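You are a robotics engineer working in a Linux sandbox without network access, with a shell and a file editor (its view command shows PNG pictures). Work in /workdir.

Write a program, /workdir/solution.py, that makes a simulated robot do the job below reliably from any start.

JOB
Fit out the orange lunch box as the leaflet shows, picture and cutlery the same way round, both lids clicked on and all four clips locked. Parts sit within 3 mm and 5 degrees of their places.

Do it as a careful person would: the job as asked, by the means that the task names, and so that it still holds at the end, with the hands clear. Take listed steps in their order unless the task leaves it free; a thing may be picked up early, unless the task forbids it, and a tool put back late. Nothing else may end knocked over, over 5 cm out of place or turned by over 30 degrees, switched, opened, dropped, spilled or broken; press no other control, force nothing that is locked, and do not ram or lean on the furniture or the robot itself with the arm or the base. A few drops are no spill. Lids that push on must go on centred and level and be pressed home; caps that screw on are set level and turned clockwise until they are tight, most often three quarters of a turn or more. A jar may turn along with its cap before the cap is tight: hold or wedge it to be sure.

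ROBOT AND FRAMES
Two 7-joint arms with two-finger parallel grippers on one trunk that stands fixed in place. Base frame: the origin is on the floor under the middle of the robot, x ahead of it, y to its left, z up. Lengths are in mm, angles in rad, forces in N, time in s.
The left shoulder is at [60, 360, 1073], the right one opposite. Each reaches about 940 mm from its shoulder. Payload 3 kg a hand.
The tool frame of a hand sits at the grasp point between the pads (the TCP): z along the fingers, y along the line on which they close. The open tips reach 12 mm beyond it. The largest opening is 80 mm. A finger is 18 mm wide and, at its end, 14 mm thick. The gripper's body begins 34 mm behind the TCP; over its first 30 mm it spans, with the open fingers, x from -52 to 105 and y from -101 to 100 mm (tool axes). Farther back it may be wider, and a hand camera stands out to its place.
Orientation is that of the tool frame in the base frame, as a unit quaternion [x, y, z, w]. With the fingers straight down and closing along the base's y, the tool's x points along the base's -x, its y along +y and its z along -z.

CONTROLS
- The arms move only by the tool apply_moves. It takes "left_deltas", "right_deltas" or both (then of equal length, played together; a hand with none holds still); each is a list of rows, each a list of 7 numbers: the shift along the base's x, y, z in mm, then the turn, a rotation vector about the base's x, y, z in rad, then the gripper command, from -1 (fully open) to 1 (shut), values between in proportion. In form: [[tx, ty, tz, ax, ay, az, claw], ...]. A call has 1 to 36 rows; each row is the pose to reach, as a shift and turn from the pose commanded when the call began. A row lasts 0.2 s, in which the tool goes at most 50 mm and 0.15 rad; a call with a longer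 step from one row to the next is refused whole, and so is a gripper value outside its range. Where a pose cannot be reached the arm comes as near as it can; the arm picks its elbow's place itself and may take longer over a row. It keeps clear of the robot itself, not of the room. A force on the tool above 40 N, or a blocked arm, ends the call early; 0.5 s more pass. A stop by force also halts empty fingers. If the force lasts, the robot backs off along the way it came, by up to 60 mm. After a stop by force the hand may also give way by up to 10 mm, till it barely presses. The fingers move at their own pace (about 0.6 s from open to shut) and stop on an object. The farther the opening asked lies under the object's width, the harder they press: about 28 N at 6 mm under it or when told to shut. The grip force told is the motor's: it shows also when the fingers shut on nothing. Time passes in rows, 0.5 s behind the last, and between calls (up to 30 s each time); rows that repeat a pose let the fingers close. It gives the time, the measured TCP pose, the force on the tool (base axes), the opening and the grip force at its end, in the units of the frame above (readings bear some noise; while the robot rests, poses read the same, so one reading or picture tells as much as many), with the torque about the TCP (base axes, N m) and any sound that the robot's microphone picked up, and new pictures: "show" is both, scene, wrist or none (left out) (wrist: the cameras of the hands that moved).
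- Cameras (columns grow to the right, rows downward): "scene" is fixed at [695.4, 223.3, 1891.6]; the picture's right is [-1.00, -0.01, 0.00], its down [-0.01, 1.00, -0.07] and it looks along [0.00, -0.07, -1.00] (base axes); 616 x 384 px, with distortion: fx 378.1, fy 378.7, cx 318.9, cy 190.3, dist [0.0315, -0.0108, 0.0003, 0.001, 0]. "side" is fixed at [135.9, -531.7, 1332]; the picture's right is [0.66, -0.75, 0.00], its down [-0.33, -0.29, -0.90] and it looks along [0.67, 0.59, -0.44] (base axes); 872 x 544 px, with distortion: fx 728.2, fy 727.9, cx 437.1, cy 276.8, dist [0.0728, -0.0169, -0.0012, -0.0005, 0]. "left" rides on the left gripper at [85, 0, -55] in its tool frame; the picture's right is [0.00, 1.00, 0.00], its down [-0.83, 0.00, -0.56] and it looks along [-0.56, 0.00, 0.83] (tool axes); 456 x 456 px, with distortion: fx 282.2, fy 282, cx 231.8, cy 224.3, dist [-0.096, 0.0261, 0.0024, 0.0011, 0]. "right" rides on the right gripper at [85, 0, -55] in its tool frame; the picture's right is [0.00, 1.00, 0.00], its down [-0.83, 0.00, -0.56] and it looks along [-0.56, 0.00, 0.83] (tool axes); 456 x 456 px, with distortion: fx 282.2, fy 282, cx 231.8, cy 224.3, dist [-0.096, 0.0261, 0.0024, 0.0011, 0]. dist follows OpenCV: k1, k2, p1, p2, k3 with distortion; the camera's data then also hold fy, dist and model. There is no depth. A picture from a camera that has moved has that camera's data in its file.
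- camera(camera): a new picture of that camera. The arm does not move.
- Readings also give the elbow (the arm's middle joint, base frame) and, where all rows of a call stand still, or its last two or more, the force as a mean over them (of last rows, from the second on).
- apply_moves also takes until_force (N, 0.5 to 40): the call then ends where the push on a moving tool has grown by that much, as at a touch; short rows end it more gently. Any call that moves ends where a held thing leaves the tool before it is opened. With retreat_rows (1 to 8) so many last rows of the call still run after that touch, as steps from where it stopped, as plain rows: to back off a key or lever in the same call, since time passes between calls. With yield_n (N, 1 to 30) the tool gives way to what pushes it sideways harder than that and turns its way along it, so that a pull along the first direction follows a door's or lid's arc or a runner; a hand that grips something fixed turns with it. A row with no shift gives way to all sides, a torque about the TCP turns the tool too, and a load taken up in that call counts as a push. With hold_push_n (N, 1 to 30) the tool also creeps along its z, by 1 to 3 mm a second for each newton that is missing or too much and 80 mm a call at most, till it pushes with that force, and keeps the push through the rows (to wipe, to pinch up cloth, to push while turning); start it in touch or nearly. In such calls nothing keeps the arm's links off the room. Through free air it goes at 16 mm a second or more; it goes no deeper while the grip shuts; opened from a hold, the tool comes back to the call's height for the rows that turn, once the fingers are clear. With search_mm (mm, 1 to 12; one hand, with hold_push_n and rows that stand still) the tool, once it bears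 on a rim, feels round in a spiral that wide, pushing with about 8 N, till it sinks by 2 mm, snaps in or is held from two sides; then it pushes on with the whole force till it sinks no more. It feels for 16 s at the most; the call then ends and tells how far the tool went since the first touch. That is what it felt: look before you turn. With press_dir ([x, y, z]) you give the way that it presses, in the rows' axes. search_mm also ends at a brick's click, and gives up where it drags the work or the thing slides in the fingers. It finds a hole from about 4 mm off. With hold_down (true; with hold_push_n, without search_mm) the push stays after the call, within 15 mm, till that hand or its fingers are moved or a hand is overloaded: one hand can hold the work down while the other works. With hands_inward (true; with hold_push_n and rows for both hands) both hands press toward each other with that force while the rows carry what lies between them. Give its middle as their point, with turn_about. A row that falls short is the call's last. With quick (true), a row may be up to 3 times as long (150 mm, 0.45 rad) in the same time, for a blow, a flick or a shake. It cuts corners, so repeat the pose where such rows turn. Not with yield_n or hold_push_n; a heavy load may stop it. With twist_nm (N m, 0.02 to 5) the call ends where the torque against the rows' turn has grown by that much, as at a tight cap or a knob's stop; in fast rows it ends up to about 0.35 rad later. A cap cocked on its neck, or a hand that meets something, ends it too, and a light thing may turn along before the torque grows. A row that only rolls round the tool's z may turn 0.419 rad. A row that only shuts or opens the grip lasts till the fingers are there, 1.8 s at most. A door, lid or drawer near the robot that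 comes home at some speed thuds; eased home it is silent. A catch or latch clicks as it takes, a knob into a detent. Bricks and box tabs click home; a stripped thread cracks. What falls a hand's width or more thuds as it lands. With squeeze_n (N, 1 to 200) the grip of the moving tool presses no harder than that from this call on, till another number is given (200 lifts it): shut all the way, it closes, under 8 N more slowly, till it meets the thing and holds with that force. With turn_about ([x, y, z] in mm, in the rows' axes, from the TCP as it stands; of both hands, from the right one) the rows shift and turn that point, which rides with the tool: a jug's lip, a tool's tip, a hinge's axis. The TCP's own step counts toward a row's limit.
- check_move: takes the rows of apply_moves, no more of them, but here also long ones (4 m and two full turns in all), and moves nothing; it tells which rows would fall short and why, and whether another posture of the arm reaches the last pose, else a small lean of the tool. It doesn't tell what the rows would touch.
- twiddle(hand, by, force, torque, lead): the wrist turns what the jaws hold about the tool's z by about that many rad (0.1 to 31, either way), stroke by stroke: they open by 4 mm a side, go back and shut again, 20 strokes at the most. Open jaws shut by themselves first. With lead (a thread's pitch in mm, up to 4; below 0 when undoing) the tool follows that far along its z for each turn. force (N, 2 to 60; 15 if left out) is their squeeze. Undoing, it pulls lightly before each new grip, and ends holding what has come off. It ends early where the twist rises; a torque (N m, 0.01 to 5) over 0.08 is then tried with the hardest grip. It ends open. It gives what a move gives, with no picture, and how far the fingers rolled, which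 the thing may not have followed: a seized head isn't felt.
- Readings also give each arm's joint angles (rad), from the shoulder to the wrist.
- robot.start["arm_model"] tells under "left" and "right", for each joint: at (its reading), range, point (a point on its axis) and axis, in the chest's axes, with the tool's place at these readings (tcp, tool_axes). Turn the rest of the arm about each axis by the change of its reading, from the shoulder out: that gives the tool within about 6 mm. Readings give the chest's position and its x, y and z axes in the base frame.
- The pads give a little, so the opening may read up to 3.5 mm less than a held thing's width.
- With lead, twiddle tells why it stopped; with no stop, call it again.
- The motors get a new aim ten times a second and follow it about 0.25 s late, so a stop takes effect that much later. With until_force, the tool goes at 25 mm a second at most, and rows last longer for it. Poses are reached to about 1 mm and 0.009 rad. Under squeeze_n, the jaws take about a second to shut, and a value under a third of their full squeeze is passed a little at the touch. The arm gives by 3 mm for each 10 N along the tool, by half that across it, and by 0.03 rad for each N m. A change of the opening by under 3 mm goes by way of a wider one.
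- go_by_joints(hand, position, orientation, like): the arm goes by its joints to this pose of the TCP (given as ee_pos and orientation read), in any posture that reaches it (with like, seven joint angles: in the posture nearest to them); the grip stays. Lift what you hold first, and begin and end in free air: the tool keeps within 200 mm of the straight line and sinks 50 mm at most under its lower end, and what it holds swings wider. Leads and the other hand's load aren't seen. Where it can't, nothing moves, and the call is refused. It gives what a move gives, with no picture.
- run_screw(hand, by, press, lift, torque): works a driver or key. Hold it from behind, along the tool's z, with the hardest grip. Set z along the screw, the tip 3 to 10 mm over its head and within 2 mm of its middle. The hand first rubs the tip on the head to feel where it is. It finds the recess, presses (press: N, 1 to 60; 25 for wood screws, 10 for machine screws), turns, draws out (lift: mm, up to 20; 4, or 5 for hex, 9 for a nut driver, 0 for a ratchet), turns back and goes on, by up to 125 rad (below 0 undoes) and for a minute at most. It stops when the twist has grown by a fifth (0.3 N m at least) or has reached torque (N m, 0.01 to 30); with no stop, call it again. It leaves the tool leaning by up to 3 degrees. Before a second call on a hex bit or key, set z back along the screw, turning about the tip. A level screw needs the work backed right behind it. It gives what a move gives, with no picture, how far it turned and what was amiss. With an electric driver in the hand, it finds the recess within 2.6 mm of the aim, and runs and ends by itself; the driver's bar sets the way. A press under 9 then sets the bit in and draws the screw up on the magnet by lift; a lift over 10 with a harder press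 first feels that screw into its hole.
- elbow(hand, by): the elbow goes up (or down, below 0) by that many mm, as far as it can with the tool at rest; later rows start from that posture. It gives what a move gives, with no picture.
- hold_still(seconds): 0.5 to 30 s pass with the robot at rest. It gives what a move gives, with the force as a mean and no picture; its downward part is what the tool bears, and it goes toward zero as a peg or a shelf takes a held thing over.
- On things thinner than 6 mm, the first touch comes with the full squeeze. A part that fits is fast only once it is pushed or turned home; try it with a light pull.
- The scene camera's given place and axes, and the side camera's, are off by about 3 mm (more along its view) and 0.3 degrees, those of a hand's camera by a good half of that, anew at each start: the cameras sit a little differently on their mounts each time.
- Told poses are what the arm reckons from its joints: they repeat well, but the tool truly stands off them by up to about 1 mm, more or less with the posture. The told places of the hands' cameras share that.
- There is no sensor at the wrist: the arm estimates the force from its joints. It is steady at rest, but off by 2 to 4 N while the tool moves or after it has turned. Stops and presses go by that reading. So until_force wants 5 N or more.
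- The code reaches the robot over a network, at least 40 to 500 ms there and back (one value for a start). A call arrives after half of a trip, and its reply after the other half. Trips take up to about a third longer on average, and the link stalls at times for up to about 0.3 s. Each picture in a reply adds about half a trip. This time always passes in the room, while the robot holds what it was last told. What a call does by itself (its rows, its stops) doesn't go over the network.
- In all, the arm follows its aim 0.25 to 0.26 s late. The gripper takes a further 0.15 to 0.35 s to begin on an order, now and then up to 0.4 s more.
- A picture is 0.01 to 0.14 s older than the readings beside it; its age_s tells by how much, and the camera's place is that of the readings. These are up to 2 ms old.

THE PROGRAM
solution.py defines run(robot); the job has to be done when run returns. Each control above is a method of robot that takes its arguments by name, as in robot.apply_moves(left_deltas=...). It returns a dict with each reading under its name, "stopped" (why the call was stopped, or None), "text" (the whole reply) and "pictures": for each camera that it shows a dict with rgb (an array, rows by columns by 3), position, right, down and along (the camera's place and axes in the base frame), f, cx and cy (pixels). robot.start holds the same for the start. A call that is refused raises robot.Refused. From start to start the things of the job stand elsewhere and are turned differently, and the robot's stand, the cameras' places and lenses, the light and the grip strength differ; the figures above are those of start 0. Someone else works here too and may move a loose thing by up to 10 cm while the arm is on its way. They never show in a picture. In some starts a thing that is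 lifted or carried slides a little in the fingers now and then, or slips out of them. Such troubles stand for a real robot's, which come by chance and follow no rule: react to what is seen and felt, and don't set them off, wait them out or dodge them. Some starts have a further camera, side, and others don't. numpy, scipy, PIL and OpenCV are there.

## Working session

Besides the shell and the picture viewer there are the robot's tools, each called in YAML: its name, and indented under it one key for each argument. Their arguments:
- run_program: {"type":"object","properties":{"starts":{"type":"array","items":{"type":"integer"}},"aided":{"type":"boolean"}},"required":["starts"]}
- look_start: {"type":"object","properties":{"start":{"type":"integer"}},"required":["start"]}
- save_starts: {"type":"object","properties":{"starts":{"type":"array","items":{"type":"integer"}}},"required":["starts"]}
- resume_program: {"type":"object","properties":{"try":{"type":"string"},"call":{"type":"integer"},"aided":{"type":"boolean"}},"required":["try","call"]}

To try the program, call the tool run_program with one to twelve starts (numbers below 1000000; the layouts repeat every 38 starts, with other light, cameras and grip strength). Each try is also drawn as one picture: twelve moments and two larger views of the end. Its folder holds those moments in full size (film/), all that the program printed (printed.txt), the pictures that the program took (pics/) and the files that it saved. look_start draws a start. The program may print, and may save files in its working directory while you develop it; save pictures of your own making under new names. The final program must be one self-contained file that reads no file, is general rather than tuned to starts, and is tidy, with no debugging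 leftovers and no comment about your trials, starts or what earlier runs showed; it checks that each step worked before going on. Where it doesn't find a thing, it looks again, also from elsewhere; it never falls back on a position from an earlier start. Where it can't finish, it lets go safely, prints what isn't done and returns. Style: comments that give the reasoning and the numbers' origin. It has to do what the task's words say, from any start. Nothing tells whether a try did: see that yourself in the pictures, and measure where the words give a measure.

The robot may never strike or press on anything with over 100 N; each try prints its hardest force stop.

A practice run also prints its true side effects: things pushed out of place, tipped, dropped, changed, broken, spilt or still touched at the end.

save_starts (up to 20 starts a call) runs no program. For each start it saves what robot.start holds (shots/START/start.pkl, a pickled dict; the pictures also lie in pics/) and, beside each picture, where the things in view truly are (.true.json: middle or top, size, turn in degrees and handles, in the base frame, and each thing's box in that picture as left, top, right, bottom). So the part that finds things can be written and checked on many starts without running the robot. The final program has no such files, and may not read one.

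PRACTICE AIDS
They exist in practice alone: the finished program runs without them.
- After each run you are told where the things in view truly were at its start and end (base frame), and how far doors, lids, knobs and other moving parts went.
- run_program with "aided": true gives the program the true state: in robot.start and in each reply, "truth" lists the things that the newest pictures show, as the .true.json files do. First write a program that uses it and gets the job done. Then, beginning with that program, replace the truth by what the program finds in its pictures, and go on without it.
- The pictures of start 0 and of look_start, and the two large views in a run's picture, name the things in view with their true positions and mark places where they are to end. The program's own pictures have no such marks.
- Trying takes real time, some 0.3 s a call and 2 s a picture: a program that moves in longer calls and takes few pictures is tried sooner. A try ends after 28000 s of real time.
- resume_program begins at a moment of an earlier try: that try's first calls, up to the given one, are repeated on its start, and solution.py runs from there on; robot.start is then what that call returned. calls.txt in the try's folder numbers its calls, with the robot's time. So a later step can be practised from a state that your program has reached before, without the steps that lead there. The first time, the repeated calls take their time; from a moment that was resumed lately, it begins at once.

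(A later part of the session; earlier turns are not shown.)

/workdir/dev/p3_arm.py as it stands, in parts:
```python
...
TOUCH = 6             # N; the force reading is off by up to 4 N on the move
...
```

run_program:
  starts: [110,111,112,113,114,115,116,117]
  aided: true

```text
start 110: the program ran to its end; ended at 420 s after 241 calls; force stops 0; side effects: none; picture: runs/046_start110/film.png
truly, at the start (base frame, mm): lunch box divider middle [780.0, 25.0, 791.0], turned -90.0 degrees; pickle tub middle [821.0, -50.0, 785.0], turned -90.0 degrees; small spoon middle [747.0, -100.0, 784.0], turned -90.0 degrees; small fork middle [705.0, -100.0, 783.0], turned -90.0 degrees; pickle tub lid middle [867.0, -171.0, 775.0], turned -109.0 degrees; balloon lunch box lid middle [775.0, 435.0, 799.0], turned -90.0 degrees; purple lunch box left end clip middle [795.0, -430.0, 932.0], turned to -0.0 degrees (shut 0.0, open 110.0); purple lunch box near side clip middle [735.0, -534.0, 932.0], turned to -0.0 degrees (shut 0.0, open 110.0); orange lunch box middle [785.0, 185.0, 794.0], turned -90.0 degrees; orange lunch box right end clip middle [775.0, 321.0, 805.0], turned to 110.0 degrees (shut 0.0, open 110.0); lunch box work board middle [765.0, 185.0, 779.0], turned -90.0 degrees; purple lunch box lid middle [800.0, -530.0, 941.0], turned -87.0 degrees; purple lunch box middle [800.0, -530.0, 915.0], turned -87.0 degrees; orange lunch box near side clip middle [700.0, 435.0, 805.0], turned to 110.0 degrees (shut 0.0, open 110.0); purple lunch box far side clip middle [864.0, -527.0, 932.0], turned to -0.0 degrees (shut 0.0, open 110.0); lunch box leaflet middle [979.0, 199.0, 893.0], turned -90.0 degrees
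truly, at the end (base frame, mm): lunch box divider middle [783.0, 166.0, 794.0], turned -90.0 degrees; pickle tub middle [783.0, 128.0, 788.0], turned 91.0 degrees; small spoon middle [747.0, -100.0, 784.0], turned -90.0 degrees; small fork middle [705.0, -100.0, 783.0], turned -90.0 degrees; pickle tub lid middle [783.0, 128.0, 807.0], turned -90.0 degrees; balloon lunch box lid middle [775.0, 435.0, 799.0], turned -90.0 degrees; purple lunch box near side clip middle [735.0, -534.0, 932.0], turned to -0.0 degrees (shut 0.0, open 110.0); orange lunch box near side clip middle [700.0, 435.0, 805.0], turned to 109.9 degrees (shut 0.0, open 110.0); purple lunch box left end clip middle [795.0, -430.0, 932.0], turned to -0.0 degrees (shut 0.0, open 110.0); purple lunch box lid middle [800.0, -530.0, 941.0], turned -87.0 degrees; purple lunch box middle [800.0, -530.0, 915.0], turned -87.0 degrees
truly, parts that move: purple lunch box left end clip turns from 0 (shut) to 110 (open) degrees: -0 at the start, -0 to -0 on the way, -0 at the end; purple lunch box near side clip turns from 0 (shut) to 110 (open) degrees: -0 at the start, -0 to -0 on the way, -0 at the end; orange lunch box right end clip turns from 0 (shut) to 110 (open) degrees: 110 at the start, 109.9 to 110 on the way, 109.9 at the end; orange lunch box near side clip turns from 0 (shut) to 110 (open) degrees: 110 at the start, 109.9 to 110 on the way, 109.9 at the end; purple lunch box far side clip turns from 0 (shut) to 110 (open) degrees: -0 at the start, -0 to -0 on the way, -0 at the end; orange lunch box far side clip turns from 0 (shut) to 110 (open) degrees: 110 at the start, 109.9 to 110 on the way, 109.9 at the end; orange lunch box left end clip turns from 0 (shut) to 110 (open) degrees: 110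 at the start, 109.9 to 110 on the way, 109.9 at the end; pink lunch box near side clip turns from 0 (shut) to 110 (open) degrees: -0 at the start, -0 to -0 on the way, -0 at the end
the right arm did not get there: stopped in row 3 (right hand): the held thing left the tool; the commanded pose is now the measured one
TEST DROP
TEST DROP
the grip on the tub lid reads 0.0 mm instead of 53
The lunch box is fitted out and locked.

start 111: the program ran to its end; ended at 278 s after 193 calls; force stops 0; side effects: none; picture: runs/046_start111/film.png
truly, at the start (base frame, mm): lunch box divider middle [780.0, 75.0, 791.0], turned -90.0 degrees; pickle tub middle [889.0, -10.0, 782.0], turned 76.0 degrees; small spoon middle [747.0, -50.0, 784.0], turned -90.0 degrees; small fork middle [705.0, -50.0, 783.0], turned -90.0 degrees; pickle tub lid middle [855.0, -124.0, 775.0], turned 48.0 degrees; balloon lunch box lid middle [775.0, 485.0, 799.0], turned -90.0 degrees; purple lunch box left end clip middle [795.0, -380.0, 932.0], turned to -0.0 degrees (shut 0.0, open 110.0); orange lunch box near side clip middle [700.0, 485.0, 805.0], turned to 110.0 degrees (shut 0.0, open 110.0); orange lunch box right end clip middle [775.0, 371.0, 805.0], turned to 110.0 degrees (shut 0.0, open 110.0); orange lunch box middle [785.0, 235.0, 794.0], turned -90.0 degrees; lunch box work board middle [765.0, 235.0, 779.0], turned -90.0 degrees; purple lunch box near side clip middle [735.0, -484.0, 932.0], turned to -0.0 degrees (shut 0.0, open 110.0)
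truly, at the end (base frame, mm): lunch box divider middle [783.0, 216.0, 794.0], turned -91.0 degrees; pickle tub middle [783.0, 179.0, 788.0], turned 90.0 degrees; small spoon middle [747.0, -51.0, 784.0], turned -89.0 degrees; small fork middle [705.0, -51.0, 783.0], turned -90.0 degrees; pickle tub lid middle [783.0, 179.0, 807.0], turned 90.0 degrees; balloon lunch box lid middle [775.0, 485.0, 799.0], turned -90.0 degrees; purple lunch box near side clip middle [735.0, -484.0, 932.0], turned to -0.0 degrees (shut 0.0, open 110.0); orange lunch box near side clip middle [700.0, 485.0, 805.0], turned to 109.9 degrees (shut 0.0, open 110.0); purple lunch box lid middle [800.0, -480.0, 941.0], turned -87.0 degrees; purple lunch box left end clip middle [795.0, -380.0, 932.0], turned to -0.0 degrees (shut 0.0, open 110.0); purple lunch box middle [800.0, -480.0, 915.0], turned -87.0 degrees; orange lunch box right end clip middle [775.0, 371.0, 805.0], turned to 109.9 degrees (shut 0.0, open 110.0)
truly, parts that move: purple lunch box left end clip turns from 0 (shut) to 110 (open) degrees: -0 at the start, -0 to -0 on the way, -0 at the end; orange lunch box near side clip turns from 0 (shut) to 110 (open) degrees: 110 at the start, 109.9 to 110 on the way, 109.9 at the end; orange lunch box right end clip turns from 0 (shut) to 110 (open) degrees: 110 at the start, 109.9 to 110 on the way, 109.9 at the end; purple lunch box near side clip turns from 0 (shut) to 110 (open) degrees: -0 at the start, -0 to -0 on the way, -0 at the end; orange lunch box far side clip turns from 0 (shut) to 110 (open) degrees: 110 at the start, 109.9 to 110 on the way, 109.9 at the end; orange lunch box left end clip turns from 0 (shut) to 110 (open) degrees: 110 at the start, 109.9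 to 110 on the way, 109.9 at the end; pink lunch box right end clip turns from 0 (shut) to 110 (open) degrees: -0 at the start, -0 to -0 on the way, -0 at the end; right bench cupboard door turns from 0 (shut) to 108 (open) degrees: 0 at the start, 0 to 0 on the way, 0 at the end
TEST DROP
TEST DROP
The lunch box is fitted out and locked.

start 112: the program ran to its end; ended at 338 s after 202 calls; force stops 0; side effects: none; picture: runs/046_start112/film.png
truly, at the start (base frame, mm): lunch box divider middle [730.0, 25.0, 791.0], turned -90.0 degrees; pickle tub middle [771.0, -50.0, 785.0], turned -90.0 degrees; small spoon middle [697.0, -100.0, 784.0], turned -90.0 degrees; small fork middle [655.0, -100.0, 783.0], turned -90.0 degrees; pickle tub lid middle [779.0, -194.0, 775.0], turned -119.0 degrees; balloon lunch box lid middle [725.0, 435.0, 799.0], turned -90.0 degrees; purple lunch box left end clip middle [745.0, -430.0, 932.0], turned to -0.0 degrees (shut 0.0, open 110.0); orange lunch box right end clip middle [725.0, 321.0, 805.0], turned to 110.0 degrees (shut 0.0, open 110.0); purple lunch box near side clip middle [685.0, -534.0, 932.0], turned to -0.0 degrees (shut 0.0, open 110.0); orange lunch box near side clip middle [650.0, 435.0, 805.0], turned to 110.0 degrees (shut 0.0, open 110.0); purple lunch box lid middle [750.0, -530.0, 941.0], turned -87.0 degrees; purple lunch box middle [750.0, -530.0, 915.0], turned -87.0 degrees; lunch box work board middle [715.0, 185.0, 779.0], turned -90.0 degrees; orange lunch box middle [735.0, 185.0, 794.0], turned -90.0 degrees; orange lunch box far side clip middle [800.0, 435.0, 805.0], turned to 110.0 degrees (shut 0.0, open 110.0); orange lunch box left end clip middle [725.0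, 548.0, 805.0], turned to 110.0 degrees (shut 0.0, open 110.0)
truly, at the end (base frame, mm): lunch box divider middle [732.0, 167.0, 794.0], turned -90.0 degrees; pickle tub middle [733.0, 131.0, 788.0], turned 90.0 degrees; small spoon middle [696.0, -97.0, 784.0], turned -91.0 degrees; small fork middle [655.0, -100.0, 783.0], turned -90.0 degrees; pickle tub lid middle [733.0, 132.0, 807.0], turned -90.0 degrees; balloon lunch box lid middle [725.0, 435.0, 799.0], turned -90.0 degrees; purple lunch box near side clip middle [685.0, -534.0, 932.0], turned to -0.0 degrees (shut 0.0, open 110.0); orange lunch box near side clip middle [650.0, 435.0, 805.0], turned to 109.9 degrees (shut 0.0, open 110.0); purple lunch box left end clip middle [745.0, -430.0, 932.0], turned to -0.0 degrees (shut 0.0, open 110.0); purple lunch box lid middle [750.0, -530.0, 941.0], turned -87.0 degrees; purple lunch box middle [750.0, -530.0, 915.0], turned -87.0 degrees; orange lunch box left end clip middle [725.0, 548.0, 805.0], turned to 109.9 degrees (shut 0.0, open 110.0); orange lunch box right end clip middle [725.0, 321.0, 805.0], turned to 109.9 degrees (shut 0.0, open 110.0)
truly, parts that move: purple lunch box left end clip turns from 0 (shut) to 110 (open) degrees: -0 at the start, -0 to -0 on the way, -0 at the end; orange lunch box right end clip turns from 0 (shut) to 110 (open) degrees: 110 at the start, 109.9 to 110 on the way, 109.9 at the end; purple lunch box near side clip turns from 0 (shut) to 110 (open) degrees: -0 at the start, -0 to -0 on the way, -0 at the end; orange lunch box near side clip turns from 0 (shut) to 110 (open) degrees: 110 at the start, 109.9 to 110 on the way, 109.9 at the end; orange lunch box far side clip turns from 0 (shut) to 110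 (open) degrees: 110 at the start, 109.9 to 110 on the way, 109.9 at the end; orange lunch box left end clip turns from 0 (shut) to 110 (open) degrees: 110 at the start, 109.9 to 110 on the way, 109.9 at the end; right bench cupboard door turns from 0 (shut) to 108 (open) degrees: 0 at the start, 0 to 0 on the way, 0 at the end
TEST DROP
TEST DROP
the fingers met something over the tub lid
The lunch box is fitted out and locked.

start 113: the program ran to its end; ended at 330 s after 198 calls; force stops 0; side effects: none; picture: runs/046_start113/film.png
truly, at the start (base frame, mm): lunch box divider middle [780.0, -25.0, 791.0], turned -90.0 degrees; pickle tub middle [893.0, -204.0, 781.0], turned -171.0 degrees; small spoon middle [747.0, -150.0, 784.0], turned -90.0 degrees; small fork middle [705.0, -150.0, 783.0], turned -90.0 degrees; pickle tub lid middle [803.0, -241.0, 775.0], turned -177.0 degrees; balloon lunch box lid middle [775.0, 385.0, 799.0], turned -90.0 degrees; orange lunch box right end clip middle [775.0, 271.0, 805.0], turned to 110.0 degrees (shut 0.0, open 110.0); orange lunch box near side clip middle [700.0, 385.0, 805.0], turned to 110.0 degrees (shut 0.0, open 110.0); lunch box work board middle [765.0, 135.0, 779.0], turned -90.0 degrees; orange lunch box middle [785.0, 135.0, 794.0], turned -90.0 degrees; purple lunch box left end clip middle [795.0, -480.0, 932.0], turned to -0.0 degrees (shut 0.0, open 110.0); purple lunch box near side clip middle [735.0, -584.0, 932.0], turned to -0.0 degrees (shut 0.0, open 110.0); orange lunch box far side clip middle [850.0, 385.0, 805.0], turned to 110.0 degrees (shut 0.0, open 110.0)
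truly, at the end (base frame, mm): lunch box divider middle [785.0, 118.0, 794.0], turned -90.0 degrees; pickle tub middle [785.0, 82.0, 788.0], turned -90.0 degrees; small spoon middle [747.0, -151.0, 784.0], turned -90.0 degrees; small fork middle [705.0, -151.0, 783.0], turned -90.0 degrees; pickle tub lid middle [785.0, 82.0, 807.0], turned 90.0 degrees; balloon lunch box lid middle [775.0, 385.0, 799.0], turned -90.0 degrees; orange lunch box near side clip middle [700.0, 385.0, 805.0], turned to 109.9 degrees (shut 0.0, open 110.0); purple lunch box near side clip middle [735.0, -584.0, 932.0], turned to -0.0 degrees (shut 0.0, open 110.0); purple lunch box left end clip middle [795.0, -480.0, 932.0], turned to -0.0 degrees (shut 0.0, open 110.0); purple lunch box lid middle [800.0, -580.0, 941.0], turned -87.0 degrees; orange lunch box left end clip middle [775.0, 498.0, 805.0], turned to 109.9 degrees (shut 0.0, open 110.0); purple lunch box middle [800.0, -580.0, 915.0], turned -87.0 degrees
truly, parts that move: orange lunch box right end clip turns from 0 (shut) to 110 (open) degrees: 110 at the start, 109.9 to 110 on the way, 109.9 at the end; orange lunch box near side clip turns from 0 (shut) to 110 (open) degrees: 110 at the start, 109.9 to 110 on the way, 109.9 at the end; purple lunch box left end clip turns from 0 (shut) to 110 (open) degrees: -0 at the start, -0 to -0 on the way, -0 at the end; purple lunch box near side clip turns from 0 (shut) to 110 (open) degrees: -0 at the start, -0 to -0 on the way, -0 at the end; orange lunch box far side clip turns from 0 (shut) to 110 (open) degrees: 110 at the start, 109.9 to 110 on the way, 109.9 at the end; pink lunch box right end clip turns from 0 (shut) to 110 (open) degrees: -0 at the start, -0 to -0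 on the way, -0 at the end; orange lunch box left end clip turns from 0 (shut) to 110 (open) degrees: 110 at the start, 109.9 to 110 on the way, 109.9 at the end; right bench cupboard door turns from 0 (shut) to 108 (open) degrees: 0 at the start, 0 to 0 on the way, 0 at the end
TEST DROP
TEST DROP
The lunch box is fitted out and locked.

start 114: the program ran to its end; ended at 376 s after 227 calls; force stops 0; side effects: none; picture: runs/046_start114/film.png
truly, at the start (base frame, mm): lunch box divider middle [780.0, 25.0, 791.0], turned -90.0 degrees; pickle tub middle [807.0, -265.0, 776.0], turned -58.0 degrees; small spoon middle [747.0, -100.0, 784.0], turned -90.0 degrees; small fork middle [705.0, -100.0, 783.0], turned -90.0 degrees; pickle tub lid middle [854.0, -112.0, 775.0], turned 171.0 degrees; balloon lunch box lid middle [775.0, 435.0, 799.0], turned -90.0 degrees; purple lunch box left end clip middle [795.0, -430.0, 932.0], turned to -0.0 degrees (shut 0.0, open 110.0); orange lunch box near side clip middle [700.0, 435.0, 805.0], turned to 110.0 degrees (shut 0.0, open 110.0); orange lunch box right end clip middle [775.0, 321.0, 805.0], turned to 110.0 degrees (shut 0.0, open 110.0); lunch box work board middle [765.0, 185.0, 779.0], turned -90.0 degrees; orange lunch box middle [785.0, 185.0, 794.0], turned -90.0 degrees; purple lunch box near side clip middle [735.0, -534.0, 932.0], turned to -0.0 degrees (shut 0.0, open 110.0); purple lunch box lid middle [800.0, -530.0, 941.0], turned -87.0 degrees; purple lunch box middle [800.0, -530.0, 915.0], turned -87.0 degrees
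truly, at the end (base frame, mm): lunch box divider middle [787.0, 168.0, 794.0], turned -91.0 degrees; pickle tub middle [785.0, 131.0, 788.0], turned 90.0 degrees; small spoon middle [749.0, -115.0, 777.0], turned -148.0 degrees; small fork middle [705.0, -99.0, 785.0], turned -91.0 degrees; pickle tub lid middle [785.0, 131.0, 807.0], turned 90.0 degrees; balloon lunch box lid middle [775.0, 435.0, 799.0], turned -90.0 degrees; purple lunch box near side clip middle [735.0, -534.0, 932.0], turned to -0.0 degrees (shut 0.0, open 110.0); orange lunch box near side clip middle [700.0, 435.0, 805.0], turned to 109.9 degrees (shut 0.0, open 110.0); purple lunch box left end clip middle [795.0, -430.0, 932.0], turned to -0.0 degrees (shut 0.0, open 110.0); purple lunch box lid middle [800.0, -530.0, 941.0], turned -87.0 degrees; purple lunch box middle [800.0, -530.0, 915.0], turned -87.0 degrees
truly, parts that move: purple lunch box left end clip turns from 0 (shut) to 110 (open) degrees: -0 at the start, -0 to -0 on the way, -0 at the end; orange lunch box near side clip turns from 0 (shut) to 110 (open) degrees: 110 at the start, 109.9 to 110 on the way, 109.9 at the end; orange lunch box right end clip turns from 0 (shut) to 110 (open) degrees: 110 at the start, 109.9 to 110 on the way, 109.9 at the end; purple lunch box near side clip turns from 0 (shut) to 110 (open) degrees: -0 at the start, -0 to -0 on the way, -0 at the end; orange lunch box far side clip turns from 0 (shut) to 110 (open) degrees: 110 at the start, 109.9 to 110 on the way, 109.9 at the end; orange lunch box left end clip turns from 0 (shut) to 110 (open) degrees: 110 at the start, 109.9 to 110 on the way, 109.9 at the end; pink lunch box near side clip turns from 0 (shut) to 110 (open) degrees: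 -0 at the start, -0 to -0 on the way, -0 at the end; right bench cupboard door turns from 0 (shut) to 108 (open) degrees: 0 at the start, 0 to 0 on the way, 0 at the end
TEST DROP
TEST DROP
the right arm did not get there: out of reach
The lunch box is fitted out and locked.

start 115: the program ran to its end; ended at 247 s after 173 calls; force stops 0; side effects: none; picture: runs/046_start115/film.png
truly, at the start (base frame, mm): lunch box divider middle [680.0, 125.0, 791.0], turned -90.0 degrees; pickle tub middle [812.0, -22.0, 776.0], turned -180.0 degrees; small spoon middle [647.0, 0.0, 784.0], turned -90.0 degrees; small fork middle [605.0, 0.0, 783.0], turned -90.0 degrees; pickle tub lid middle [650.0, -142.0, 766.0], turned -169.0 degrees; balloon lunch box lid middle [675.0, 535.0, 799.0], turned -90.0 degrees; purple lunch box left end clip middle [695.0, -330.0, 932.0], turned to -0.0 degrees (shut 0.0, open 110.0); purple lunch box lid middle [700.0, -430.0, 941.0], turned -87.0 degrees; purple lunch box near side clip middle [635.0, -434.0, 932.0], turned to -0.0 degrees (shut 0.0, open 110.0); orange lunch box right end clip middle [675.0, 421.0, 805.0], turned to 110.0 degrees (shut 0.0, open 110.0); purple lunch box middle [700.0, -430.0, 915.0], turned -87.0 degrees; purple lunch box far side clip middle [764.0, -427.0, 932.0], turned to -0.0 degrees (shut 0.0, open 110.0); orange lunch box near side clip middle [600.0, 535.0, 805.0], turned to 110.0 degrees (shut 0.0, open 110.0); orange lunch box middle [685.0, 285.0, 794.0], turned -90.0 degrees; lunch box work board middle [665.0, 285.0, 779.0], turned -90.0 degrees; orange lunch box far side clip middle [750.0, 535.0, 805.0], turned to 110.0 degrees (shut 0.0, open 110.0)
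truly, at the end (base frame, mm): lunch box divider middle [686.0, 266.0, 794.0], turned -90.0 degrees; pickle tub middle [685.0, 230.0, 788.0], turned -90.0 degrees; small spoon middle [647.0, 0.0, 784.0], turned -90.0 degrees; small fork middle [605.0, 0.0, 783.0], turned -90.0 degrees; pickle tub lid middle [691.0, 223.0, 811.0], turned -101.0 degrees; balloon lunch box lid middle [675.0, 535.0, 799.0], turned -90.0 degrees; purple lunch box near side clip middle [635.0, -434.0, 932.0], turned to -0.0 degrees (shut 0.0, open 110.0); orange lunch box near side clip middle [600.0, 535.0, 805.0], turned to 109.9 degrees (shut 0.0, open 110.0); purple lunch box lid middle [700.0, -430.0, 941.0], turned -87.0 degrees; purple lunch box middle [700.0, -430.0, 915.0], turned -87.0 degrees; purple lunch box right end clip middle [705.0, -531.0, 932.0], turned to -0.0 degrees (shut 0.0, open 110.0); purple lunch box left end clip middle [695.0, -330.0, 932.0], turned to -0.0 degrees (shut 0.0, open 110.0); orange lunch box right end clip middle [675.0, 421.0, 805.0], turned to 109.9 degrees (shut 0.0, open 110.0); purple lunch box far side clip middle [764.0, -427.0, 932.0], turned to -0.0 degrees (shut 0.0, open 110.0); lunch box work board middle [665.0, 285.0, 779.0], turned -90.0 degrees; orange lunch box left end clip middle [675.0, 648.0, 805.0], turned to 109.9 degrees (shut 0.0, open 110.0)
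truly, parts that move: purple lunch box left end clip turns from 0 (shut) to 110 (open) degrees: -0 at the start, -0 to -0 on the way, -0 at the end; purple lunch box near side clip turns from 0 (shut) to 110 (open) degrees: -0 at the start, -0 to -0 on the way, -0 at the end; orange lunch box right end clip turns from 0 (shut) to 110 (open) degrees: 110 at the start, 109.9 to 110 on the way, 109.9 at the end; purple lunch box far side clip turns from 0 (shut) to 110 (open) degrees: -0 at the start, -0 to -0 on the way, -0 at the end; orange lunch box near side clip turns from 0 (shut) to 110 (open) degrees: 110 at the start, 109.9 to 110 on the way, 109.9 at the end; orange lunch box far side clip turns from 0 (shut) to 110 (open) degrees: 110 at the start, 109.9 to 110 on the way, 109.9 at the end; orange lunch box left end clip turns from 0 (shut) to 110 (open) degrees: 110 at the start, 109.9 to 110 on the way, 109.9 at the end; pink lunch box right end clip turns from 0 (shut) to 110 (open) degrees: -0 at the start, -0 to -0 on the way, -0 at the end
TEST DROP
TEST DROP
the fingers met something over the tub lid
the fingers met something over the tub lid
the fingers met something over the tub lid
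Not done: tub lid

start 116: the program ran to its end; ended at 273 s after 157 calls; force stops 0; side effects: none; picture: runs/046_start116/film.png
truly, at the start (base frame, mm): lunch box divider middle [680.0, 25.0, 791.0], turned -90.0 degrees; pickle tub middle [721.0, -50.0, 785.0], turned -90.0 degrees; small spoon middle [647.0, -100.0, 784.0], turned -90.0 degrees; small fork middle [605.0, -100.0, 783.0], turned -90.0 degrees; pickle tub lid middle [641.0, -207.0, 773.0], turned 152.0 degrees; balloon lunch box lid middle [675.0, 435.0, 799.0], turned -90.0 degrees; purple lunch box left end clip middle [695.0, -430.0, 932.0], turned to -0.0 degrees (shut 0.0, open 110.0); purple lunch box near side clip middle [635.0, -534.0, 932.0], turned to -0.0 degrees (shut 0.0, open 110.0); orange lunch box right end clip middle [675.0, 321.0, 805.0], turned to 110.0 degrees (shut 0.0, open 110.0); purple lunch box lid middle [700.0, -530.0, 941.0], turned -87.0 degrees; orange lunch box middle [685.0, 185.0, 794.0], turned -90.0 degrees; lunch box work board middle [665.0, 185.0, 779.0], turned -90.0 degrees; purple lunch box middle [700.0, -530.0, 915.0], turned -87.0 degrees; orange lunch box near side clip middle [600.0, 435.0, 805.0], turned to 110.0 degrees (shut 0.0, open 110.0); polythene bag middle [915.0, -301.0, 773.0], its own corners [[918.0, -221.0, 785.0], [969.0, -334.0, 774.0], [930.0, -374.0, 760.0], [956.0, -258.0, 772.0]], 53% lying open; orange lunch box far side clip middle [750.0, 435.0, 805.0], turned to 110.0 degrees (shut 0.0, open 110.0)
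truly, at the end (base frame, mm): lunch box divider middle [686.0, 167.0, 794.0], turned -90.0 degrees; pickle tub middle [685.0, 129.0, 788.0], turned -90.0 degrees; small spoon middle [647.0, -100.0, 784.0], turned -90.0 degrees; small fork middle [605.0, -100.0, 783.0], turned -90.0 degrees; pickle tub lid middle [617.0, -11.0, 775.0], turned 124.0 degrees; balloon lunch box lid middle [675.0, 435.0, 799.0], turned -90.0 degrees; purple lunch box near side clip middle [635.0, -534.0, 932.0], turned to -0.0 degrees (shut 0.0, open 110.0); orange lunch box near side clip middle [600.0, 435.0, 805.0], turned to 109.9 degrees (shut 0.0, open 110.0); purple lunch box left end clip middle [695.0, -430.0, 932.0], turned to -0.0 degrees (shut 0.0, open 110.0); purple lunch box lid middle [700.0, -530.0, 941.0], turned -87.0 degrees; purple lunch box middle [700.0, -530.0, 915.0], turned -87.0 degrees; orange lunch box left end clip middle [675.0, 548.0, 805.0], turned to 109.9 degrees (shut 0.0, open 110.0); orange lunch box right end clip middle [675.0, 321.0, 805.0], turned to 109.9 degrees (shut 0.0, open 110.0); orange lunch box far side clip middle [750.0, 435.0, 805.0], turned to 109.9 degrees (shut 0.0, open 110.0); lunch box work board middle [665.0, 185.0, 779.0], turned -90.0 degrees
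truly, parts that move: purple lunch box left end clip turns from 0 (shut) to 110 (open) degrees: -0 at the start, -0 to -0 on the way, -0 at the end; purple lunch box near side clip turns from 0 (shut) to 110 (open) degrees: -0 at the start, -0 to -0 on the way, -0 at the end; orange lunch box right end clip turns from 0 (shut) to 110 (open) degrees: 110 at the start, 109.9 to 110 on the way, 109.9 at the end; orange lunch box near side clip turns from 0 (shut) to 110 (open) degrees: 110 at the start, 109.9 to 110 on the way, 109.9 at the end; orange lunch box far side clip turns from 0 (shut) to 110 (open) degrees: 110 at the start, 109.9 to 110 on the way, 109.9 at the end; orange lunch box left end clip turns from 0 (shut) to 110 (open) degrees: 110 at the start, 109.9 to 110 on the way, 109.9 at the end; right bench cupboard door turns from 0 (shut) to 108 (open) degrees: 0 at the start, 0 to 0 on the way, 0 at the end
TEST DROP
TEST DROP
the fingers met something over the tub lid
the fingers met something over the tub lid
the fingers met something over the tub lid
Not done: tub lid

start 117: the program ran to its end; ended at 238 s after 169 calls; force stops 0; side effects: none; picture: runs/046_start117/film.png
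truly, at the start (base frame, mm): lunch box divider middle [630.0, 25.0, 791.0], turned -90.0 degrees; pickle tub middle [666.0, -124.0, 785.0], turned -175.0 degrees; small spoon middle [597.0, -100.0, 784.0], turned -90.0 degrees; small fork middle [555.0, -100.0, 783.0], turned -90.0 degrees; pickle tub lid middle [596.0, -221.0, 771.0], turned -56.0 degrees; balloon lunch box lid middle [625.0, 435.0, 799.0], turned -90.0 degrees; orange lunch box middle [635.0, 185.0, 794.0], turned -90.0 degrees; lunch box work board middle [615.0, 185.0, 779.0], turned -90.0 degrees; orange lunch box right end clip middle [625.0, 321.0, 805.0], turned to 110.0 degrees (shut 0.0, open 110.0); purple lunch box left end clip middle [645.0, -430.0, 932.0], turned to -0.0 degrees (shut 0.0, open 110.0); lunch box leaflet middle [829.0, 199.0, 893.0], turned -90.0 degrees; orange lunch box near side clip middle [550.0, 435.0, 805.0], turned to 110.0 degrees (shut 0.0, open 110.0); purple lunch box near side clip middle [585.0, -533.0, 932.0], turned to -0.0 degrees (shut 0.0, open 110.0); orange lunch box far side clip middle [700.0, 435.0, 805.0], turned to 110.0 degrees (shut 0.0, open 110.0); purple lunch box lid middle [650.0, -530.0, 941.0], turned -87.0 degrees; purple lunch box middle [650.0, -530.0, 915.0], turned -87.0 degrees
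truly, at the end (base frame, mm): lunch box divider middle [637.0, 167.0, 794.0], turned -91.0 degrees; pickle tub middle [633.0, 132.0, 788.0], turned -91.0 degrees; small spoon middle [597.0, -100.0, 784.0], turned -89.0 degrees; small fork middle [555.0, -100.0, 783.0], turned -91.0 degrees; pickle tub lid middle [633.0, 132.0, 807.0], turned -91.0 degrees; balloon lunch box lid middle [625.0, 435.0, 799.0], turned -90.0 degrees; purple lunch box near side clip middle [585.0, -533.0, 932.0], turned to -0.0 degrees (shut 0.0, open 110.0); orange lunch box near side clip middle [550.0, 435.0, 805.0], turned to 109.9 degrees (shut 0.0, open 110.0); purple lunch box left end clip middle [645.0, -430.0, 932.0], turned to -0.0 degrees (shut 0.0, open 110.0); purple lunch box lid middle [650.0, -530.0, 941.0], turned -87.0 degrees; purple lunch box middle [650.0, -530.0, 915.0], turned -87.0 degrees; orange lunch box left end clip middle [625.0, 548.0, 805.0], turned to 109.9 degrees (shut 0.0, open 110.0); purple lunch box right end clip middle [655.0, -631.0, 932.0], turned to -0.0 degrees (shut 0.0, open 110.0); orange lunch box right end clip middle [625.0, 321.0, 805.0], turned to 109.9 degrees (shut 0.0, open 110.0); purple lunch box far side clip middle [714.0, -527.0, 932.0], turned to -0.0 degrees (shut 0.0, open 110.0); orange lunch box far side clip middle [700.0, 435.0, 805.0], turned to 109.9 degrees (shut 0.0, open 110.0)
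truly, parts that move: orange lunch box right end clip turns from 0 (shut) to 110 (open) degrees: 110 at the start, 109.9 to 110 on the way, 109.9 at the end; purple lunch box left end clip turns from 0 (shut) to 110 (open) degrees: -0 at the start, -0 to -0 on the way, -0 at the end; orange lunch box near side clip turns from 0 (shut) to 110 (open) degrees: 110 at the start, 109.9 to 110 on the way, 109.9 at the end; purple lunch box near side clip turns from 0 (shut) to 110 (open) degrees: -0 at the start, -0 to -0 on the way, -0 at the end; orange lunch box far side clip turns from 0 (shut) to 110 (open) degrees: 110 at the start, 109.9 to 110 on the way, 109.9 at the end; purple lunch box far side clip turns from 0 (shut) to 110 (open) degrees: -0 at the start, -0 to -0 on the way, -0 at the end; orange lunch box left end clip turns from 0 (shut) to 110 (open) degrees: 110 at the start, 109.9 to 110 on the way, 109.9 at the end; pink lunch box right end clip turns from 0 (shut) to 110 (open) degrees: -0 at the start, -0 to -0 on the way, -0 at the end
TEST DROP
TEST DROP
The lunch box is fitted out and locked.
```

```bash
cd /workdir/dev && cat > tl <<'E'
#!/bin/bash
# tl RUN PART TRUTHNAME: non-move lines on one part after its drop
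./lg $1 | awk "/^STEP $2\$/{f=1} f" | grep -E "LOOK|TROUBLE|PLAN|STEP|PUT|PRESS|measure $2 f|in hand|INSPECT $2 [0-9]|TOUCH" | sed -E "s/^ LOOK ([0-9]+).*\| ($3 [^|]*).*/ LOOK \1 \2/; s/measure $2//; s/ err \[[^]]*\]//" | cut -c1-170
E
chmod +x tl; for s in 115 116; do echo == $s; ./tl 046_start$s "tub lid" tlid | awk '/TEST DROP/{f=1} f'; done
```

```text
== 115
TROUBLE TEST DROP
 LOOK 13 tlid 691 223 811 y-11 t27 
  free 0.95 flat 0.60 seen 1.00 [3.3 -60.1 32.6 0 0 175.] free-flat [-3.2 4. 4.6 14.7 14.8 -1.4]
  free 0.95 flat 0.60 seen 1.00 [3.2 -60 32.6 0 0 -5.] free-flat [3.2 -4.1 4.6 -14.8 -14.8 -1.5]
  free 0.95 flat 0.60 seen 1.00 [3.3 -60.1 32.6 0 0 175.] free-flat [-3.2 4. 4.6 14.7 14.8 -1.4]
  free 0.95 flat 0.60 seen 1.00 [3.2 -60 32.6 0 0 -5.] free-flat [3.2 -4.1 4.7 -14.8 -14.8 -1.5]
  free 0.95 flat 0.60 seen 1.00 [3.3 -60.1 32.6 0 0 175.] free-flat [-3.2 4. 4.6 14.7 14.9 -1.4]
 LOOK 14 tlid 691 223 811 y-11 t27 
  free 0.98 flat 0.51 seen 1.00 [2.9 -60.1 32.6 0 0 -5.9] free-flat [3.9 -3.3 3.9 -20 -15.7 -0.8]
INSPECT tub lid 11.8 mm 26.3 deg [-7.2 8.5 3.9 21.9 -31.2 169.]
STEP tub lid
PLAN tub lid left [0 0 17.2 0 -10 0.] 53 [-75. -180 0 0 0 0.]
 LOOK 15 tlid 691 223 811 y-11 t27 
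  free 0.85 flat 0.26 seen 1.00 [6. -60 32.6 0 0 -6.2] free-flat [2.4 -3.4 4.1 -21.9 -14.6 -1.1]
 213.9 l [-4.5 -47.1 73.9] e31 yaw -5.4 [-23.8 -22.1] F -1.0 0.5 3.8 w 67.8 0.1 TOUCH3
TROUBLE the fingers met something over the tub lid
 LOOK 16 tlid 691 223 811 y-11 t27 
  free 0.98 flat 0.50 seen 1.00 [3.6 -59.6 32.6 0 0 -6.] free-flat [3.9 -3.2 3.9 -20.2 -15.7 -0.7]
INSPECT tub lid 11.9 mm 26.5 deg [-7.2 8.6 3.9 21.8 -31.6 169.]
STEP tub lid
PLAN tub lid left [-10 0 15.2 0 -10 0.] 53 [-88. -180 0 0 0 -60.]
 LOOK 17 tlid 691 223 811 y-11 t27 
  free 0.87 flat 0.25 seen 1.00 [5. -60 32.6 0 0 -6.7] free-flat [2.6 -3.4 3.8 -21.9 -14.5 -0.8]
PLAN tub lid left [0 0 19.2 0 -10 0.] 53 [-75. -180 0 0 0 -60.]
 LOOK 18 tlid 691 223 811 y-11 t27 
  free 0.86 flat 0.25 seen 1.00 [6.8 -59.7 32.6 0 0 -7.1] free-flat [1.4 -3.6 3.7 -21.8 -14.7 -0.1]
 225.5 l [-4.4 -47.1 74.3] e26 yaw -5.7 [-24.4 -22.] F -1.3 0.3 1.3 w 67.9 0.2 TOUCH3
TROUBLE the fingers met something over the tub lid
 LOOK 19 tlid 691 223 811 y-11 t27 
  free 0.98 flat 0.50 seen 1.00 [3.3 -59.8 32.6 0 0 -5.9] free-flat [4.1 -3.2 4.2 -20.1 -16.4 -0.8]
INSPECT tub lid 12.0 mm 26.8 deg [-7.1 8.6 4.2 23. -31.4 168.9]
STEP tub lid
PLAN tub lid left [-10 0 15.2 0 -10 0.] 53 [-88. -180 0 0 0 -60.]
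 LOOK 20 tlid 691 223 811 y-11 t27 
  free 0.92 flat 0.25 seen 1.00 [5. -60 32.6 0 0 -6.5] free-flat [2.8 -3.5 3.8 -21.8 -14.4 -0.8]
PLAN tub lid left [-10 0 17.2 0 -10 0.] 53 [-88. -180 0 0 0 -60.]
 LOOK 21 tlid 691 223 811 y-11 t27 
  free 0.88 flat 0.25 seen 1.00 [6.1 -60 32.6 0 0 -6.8] free-flat [1.8 -3.6 3.9 -21.8 -14.5 -0.4]
 236.9 l [-14.8 -44.9 72.8] e24 yaw -5.3 [-23.8 -22.] F 0.4 -0.7 4.4 w 67.8 0.0 TOUCH2
TROUBLE the fingers met something over the tub lid
 LOOK 22 tlid 691 223 811 y-11 t27 
  free 0.98 flat 0.52 seen 1.00 [3.7 -60.1 32.6 0 0 -6.1] free-flat [4. -3.3 3.9 -20.3 -16.2 -0.7]
INSPECT tub lid 11.8 mm 26.9 deg [-7.1 8.6 3.9 22.6 -31.8 168.8]
== 116
TROUBLE TEST DROP
 LOOK 13 tlid 617 -11 775 y214 t0 
  free 0.98 flat 0.97 seen 1.00 [-67.2 -195.4 0 0 0 34.] free-flat [0.2 -0.1 -0.4 0.2 -1.3 0.2]
  free 0.98 flat 0.97 seen 1.00 [-67.2 -195.4 0 0 0 34.] free-flat [0.2 -0.1 -0.4 0.2 -1.3 0.2]
  free 0.98 flat 0.97 seen 1.00 [-67.2 -195.4 0 0 0 34.] free-flat [0.2 -0.1 -0.4 0.2 -1.3 0.2]
  free 0.98 flat 0.97 seen 1.00 [-67.2 -195.4 0 0 0 34.] free-flat [0.2 -0.1 -0.4 0.2 -1.3 0.3]
  free 0.98 flat 0.97 seen 1.00 [-67.2 -195.4 0 0 0 34.] free-flat [0.2 -0.1 -0.4 0.2 -1.3 0.2]
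 LOOK 14 tlid 617 -11 775 y214 t0 
STEP tub lid
PLAN tub lid left [0 0 20.5 0 0 -90.] 75 None
 LOOK 15 tlid 617 -11 775 y214 t0 
  free 1.00 flat 0.99 seen 1.00 [-67.5 -195.5 0 0 0 34.] free-flat [0 0.1 0.2 0.4 0.3 -0.2]
 220.6 l [-67.8 -195.4 23.6] e40 yaw -55.9 [0 -0.3] F -0.6 -1.3 0.5 w 79.8 0.1 TOUCH11
TROUBLE the fingers met something over the tub lid
 LOOK 16 tlid 617 -11 775 y214 t0 
STEP tub lid
PLAN tub lid left [0 0 20.5 0 0 -90.] 75 None
 LOOK 17 tlid 617 -11 775 y214 t0 
  free 0.99 flat 0.99 seen 1.00 [-67.7 -195.4 0 0 0 34.] free-flat [0 0.1 0 0.5 0.3 -0.2]
 239.8 l [-68.1 -195.1 23.5] e39 yaw -55.8 [0.3 -0.4] F -1.0 0.5 -1.5 w 79.8 0.1 TOUCH12
TROUBLE the fingers met something over the tub lid
 LOOK 18 tlid 617 -11 775 y214 t0 
STEP tub lid
PLAN tub lid left [0 0 20.5 0 0 -90.] 75 None
 LOOK 19 tlid 617 -11 775 y214 t0 
  free 1.00 flat 0.99 seen 1.00 [-67.9 -195.5 0 0 0 34.] free-flat [0 0.2 0 0.5 0.3 -0.1]
 259.2 l [-68.2 -195.6 23.7] e40 yaw -56.1 [-0.2 -0.3] F 1.1 -0.2 0.4 w 79.8 0.1 TOUCH12
TROUBLE the fingers met something over the tub lid
 LOOK 20 tlid 617 -11 775 y214 t0 
```

```bash
cd /workdir/dev && cat exp0.py exp.py; head -5 ../runs/046_start115/calls.txt; grep -n camera ../runs/046_start115/calls.txt | sed -n '13,16p'; for s in 110 112 114; do echo == $s; ./tl 046_start$s "tub lid" tlid | awk '/TEST DROP/{f=1} f' | uniq -w 22 | head -22; done; ./lg 046_start114 | grep -B8 -A3 "out of reach" | cut -c1-200
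```

```text
def resumed(robot,n,camerr_run):
    import pickle,glob
    st=pickle.load(open(f'/workdir/shots/{n}/start.pkl','rb'))
    robot.start['arm_model']=st['arm_model']
    j=Job(robot)
    for a in j.arms:
        a.reply=st; a.view(st['pictures'][a.name]); a.reply=robot.start; a.opening=a.width
    return j
def true(robot,cam='left'):
    T=robot.camera(camera=cam)['truth']; T=T['things'] if isinstance(T,dict) else T
    return {t['name']:(*t['centre'],t['yaw'],t.get('tilt')) for t in T if t['name'] in('pickle tub','pickle tub lid','orange lunch box')}
def run(robot):
    j=resumed(robot,30,''); a=j.arm; a.opening=0; B=pose(*O); ORIGIN[:]=B[:3,3]
    j.bench.frame=B; j.bench.where[BOX]=B@pose(-.9,-11.2,0,-.4); j.bench.where[LID]=B@pose(-.9,-11.2,46,-.4)
    def T(tag):
        T=[]
        for c in ('left','scene'):
            t=robot.camera(camera=c)['truth']; T+=t['things'] if isinstance(t,dict) else t
        print(tag,j.heard,{t['name'][17:22]:t['now'] for t in T if t['name'].startswith('orange') and 'now' in t}); j.heard.clear()
    away=pose(x=-4)@a.aim; a.move(away,raised(away,42),step=12); T('near')
    for c in list(CLIPS)[1:]+['near clip']:
        j.lock(c); T(c)
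O=[684.7,84.4,769.2]
1 3.0 s apply_moves
2 5.7 s apply_moves
3 7.5 s apply_moves
4 9.3 s apply_moves
5 10.2 s elbow
118:118 179.2 s camera
138:138 206.8 s camera
140:140 208.4 s camera
142:142 211.5 s camera
== 110
TROUBLE TEST DROP
 LOOK 15 tlid 770 -66 787 y-3 t25 
  free 0.99 flat 0.40 seen 1.00 [-18.2 -252.7 0 0 0 178.6] free-flat [-0.1 -1.4 14.4 -0.3 -24.6 -1.7]
  free 0.65 flat 0.46 seen 0.77 [-8.2 -260.5 0 0 0 84.4] free-flat [10.3 -6.9 -23. -2.4 32. 4.6]
 LOOK 16 tlid 770 -66 787 y-3 t25 
STEP tub lid
PLAN tub lid right [0 0 15.8 61.6 0 169.1] 53 [-75. -150 0 0 0 -150.]
 LOOK 17 tlid 770 -66 787 y-3 t25 
  free 0.99 flat 0.26 seen 1.00 [-20 -248.3 0 0 0 176.4] free-flat [-2.7 3.4 13.4 0.3 -24.6 0.7]
TROUBLE the grip on the tub lid reads 0.0 mm instead of 53
 LOOK 18 tlid 819 -149 775 y16 t0 
STEP tub lid
PLAN tub lid right [0 0 15.6 46.6 0 173.9] 53 [-75. -150 0 0 0 -150.]
 LOOK 19 tlid 819 -149 775 y16 t0 
  free 0.00 flat 0.00 seen 1.00 [-17.5 -251.9 0 0 0 177.] free-flat [0 0 13.4 0.1 -24.6 -0.]
  free 1.00 flat 0.99 seen 1.00 [35.5 -335.7 0 0 0 16.1] free-flat [-0.5 0.6 2.4 -0.1 0 -0.1]
PLAN tub lid right [0 0 15.4 0 -20 0.] 53 [-75. -150 0 0 0 30.]
 LOOK 20 tlid 819 -149 775 y16 t0 
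  free 0.98 flat 0.98 seen 1.00 [34.5 -334.4 0 0 0 16.1] free-flat [0.1 0 1. 0.1 -0.3 -0.]
 LOOK 21 tlid 709 35 846 y30 t1 
 in hand tub lid 0.89 slid 0.90 [-0.5 0.3 -2.1 0.2 0 -0.9] [-0.9 0.2 -1.8 0.2 -0.1 -0.9]
 356.1 r [-74.7 -150.6 15.2] e-22 yaw 29.3 [9.8 -17.3] F 0.3 0.6 -0.9 w 53.2 30.0 TOUCH9
== 112
TROUBLE TEST DROP
 LOOK 12 tlid 722 -81 786 y-23 t21 
  free 0.98 flat 0.43 seen 1.00 [-16. -265. 0 0 0 157.8] free-flat [0.6 0.4 12.5 1.8 -21. -1.2]
 LOOK 13 tlid 722 -81 786 y-23 t21 
STEP tub lid
PLAN tub lid right [0 0 15.2 0 10 0.] 53 [-75. -165. 0 0 0 60.]
 LOOK 14 tlid 722 -81 786 y-23 t21 
  free 0.93 flat 0.59 seen 1.00 [-13.9 -263.7 0 0 0 154.] free-flat [0.3 1.7 12. 2.4 -22.4 2.9]
 237.1 r [-8.1 -267.2 28.8] e-30 yaw 157.5 [3.1 12.] F 1.9 -1.2 0.4 w 68.0 0.1 TOUCH11
TROUBLE the fingers met something over the tub lid
 LOOK 15 tlid 722 -81 786 y-22 t21 
STEP tub lid
PLAN tub lid right [0 0 15.2 15.7 0 179.3] 53 [-75. -150 0 0 0 -150.]
 LOOK 16 tlid 722 -81 786 y-22 t21 
  free 0.99 flat 0.40 seen 1.00 [-13.6 -263.8 0 0 0 154.] free-flat [0.9 2.4 14.2 2.7 -21.1 3.1]
 LOOK 17 tlid 661 36 844 y30 t1 
 in hand tub lid 0.96 slid 0.96 [-0.5 -0.1 0.4 -0.2 1.2 0.] [-0.5 -0.1 0.5 -0.2 1.3 -0.]
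 281.1 r [-75.2 -150 17.6] e-3 yaw 29.8 [5.4 -9.6] F -1.5 0.0 0.6 w 53.3 19.8 TOUCH8
PLAN tub lid left [0 0 20.5 0 0 90.] 75 None
 LOOK 18 tlid 661 36 775 y30 t0 
  free 1.00 flat 0.99 seen 1.00 [-73.3 -149.8 0 0 0 -150.] free-flat [0 -0.2 1.1 -0.2 0 -0.]
 LOOK 19 tlid 733 132 879 y1 t1 
== 114
TROUBLE TEST DROP
 LOOK 15 tlid 755 -44 784 y182 t30 
  free 1.00 flat 0.50 seen 0.94 [-28.6 -229.6 0 0 0 2.5] free-flat [-0.8 -1.3 9.8 -29.4 -0.3 0.2]
 LOOK 16 tlid 755 -44 784 y182 t30 
STEP tub lid
PLAN tub lid right [0 0 15.8 31.3 -31.3 86.] 75 [-75. -180 0 0 0 -60.]
 LOOK 17 tlid 755 -44 784 y182 t30 
  free 0.98 flat 0.36 seen 0.92 [-26.2 -233.1 0 0 0 2.5] free-flat [-2.8 2.4 9.5 -28.8 0 0.5]
 LOOK 18 tlid 710 7 840 y120 t1 
 in hand tub lid 0.00 slid 0.81 [0 0 0 0 0 -0.] [3.7 0.1 9.7 0.1 11.4 -0.2]
 304.3 r [-81.5 -181.1 24.1] e-54 yaw 29.3 [25.4 -44.6] F 0.7 1.2 2.1 w 75.0 37.7 TOUCH12
TROUBLE the right arm did not get there: out of reach
 LOOK 19 tlid 709 6 775 y119 t0 
STEP tub lid
PLAN tub lid left [0 0 20.5 0 0 -90.] 75 None
 LOOK 20 tlid 709 6 775 y119 t0 
  free 0.87 flat 0.86 seen 1.00 [-73.6 -178.7 0 0 0 -60.4] free-flat [0 -0.2 -1.1 -0.3 -0.6 0.2]
 LOOK 21 tlid 785 131 878 y179 t1 
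 in hand tub lid 0.86 slid 0.83 [-0.5 0.2 -0.3 0.5 0.4 0.4] [-0.5 0.2 -0.3 0.6 0.4 0.5]
PUT tub lid short -0.5 [0.9 -0.2] []
 363.0 l [0.2 -53.7 56.7] e2 yaw -90.5 [0 -0.2] F 0.0 -0.8 0.4 w 0.0 30.2 heard: snap TOUCH17
PRESS tub lid short 0.1 ['snap']
 295.1 r [-30.3 -233.6 98.1] e-4 yaw 92.7 [11.3 0.7] err [0.4 0.2 -0.3] F 0.4 0.9 -0.2 w 75.1 38.9
 297.0 r [-54.5 -203.6 93.] e13 yaw 58.2 [15.9 -18.6] err [1.1 0.5 1.2] F -0.3 -0.6 -1.2 w 75.0 38.3
 299.5 r [-76.1 -178.6 86.9] e12 yaw 29.6 [19.7 -34.7] err [0.3 0.7 0.5] F -2.9 0.5 -1.2 w 75.0 37.9
 LOOK 18 | div 787 168 794 y-1 t0 | tub 785 131 788 y180 t0 | spoon 749 -115 777 y-58 t70 | fork 705 -99 785 y-1 t20 | tlid 710 7 840 y120 t1 | lid 775 435 799 y0 t0 | box 785 186 794 y-1 t0
 in hand tub lid 0.00 slid 0.81 [0 0 0 0 0 -0.] [3.7 0.1 9.7 0.1 11.4 -0.2]
 301.1 r [-80.4 -182.1 37.3] e-49 yaw 29.3 [25.4 -44.6] err [0.5 0 0.] F -2.7 -1.0 -2.2 w 75.0 38.0
 304.3 r [-81.5 -181.1 24.1] e-54 yaw 29.3 [25.4 -44.6] err [-0.6 1. 3.8] F 0.7 1.2 2.1 w 75.0 37.7 TOUCH12
 305.4 r [-81.5 -181.1 24.] e-54 yaw 29.3 [25.4 -44.6] err [0 0 -0.1] F -0.9 1.6 0.6 w 80.0 0.0
 306.9 r [-106.6 -196.2 49.3] e-7 yaw 29.2 [25.2 -44.7] err [5.4 2.3 -2.9] F 0.6 2.3 2.5 w 80.0 0.0 right hand out of reach, approached as far as the arm can: row 4 (row 4: joint 6 at its end (1 is at
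TROUBLE the right arm did not get there: out of reach
 307.8 r [-106.5 -196.3 48.9] e-7 yaw 29.2 [25.3 -44.6] err [0.1 -0.1 -0.4] F 0.9 1.3 1.9 w 80.0 0.1
 309.6 r [-107.2 -196.2 109.8] e-7 yaw 29.2 [25.3 -44.6] err [-0.6 0 -0.2] F -0.2 -1.5 0.7 w 80.0 0.0
 312.0 r [-243.9 -399.2 166.7] e-62 yaw 15.7 [13.4 -24.1] err [0.6 -0.6 -0.2] F -0.3 0.6 -0.4 w 80.0 0.0
```

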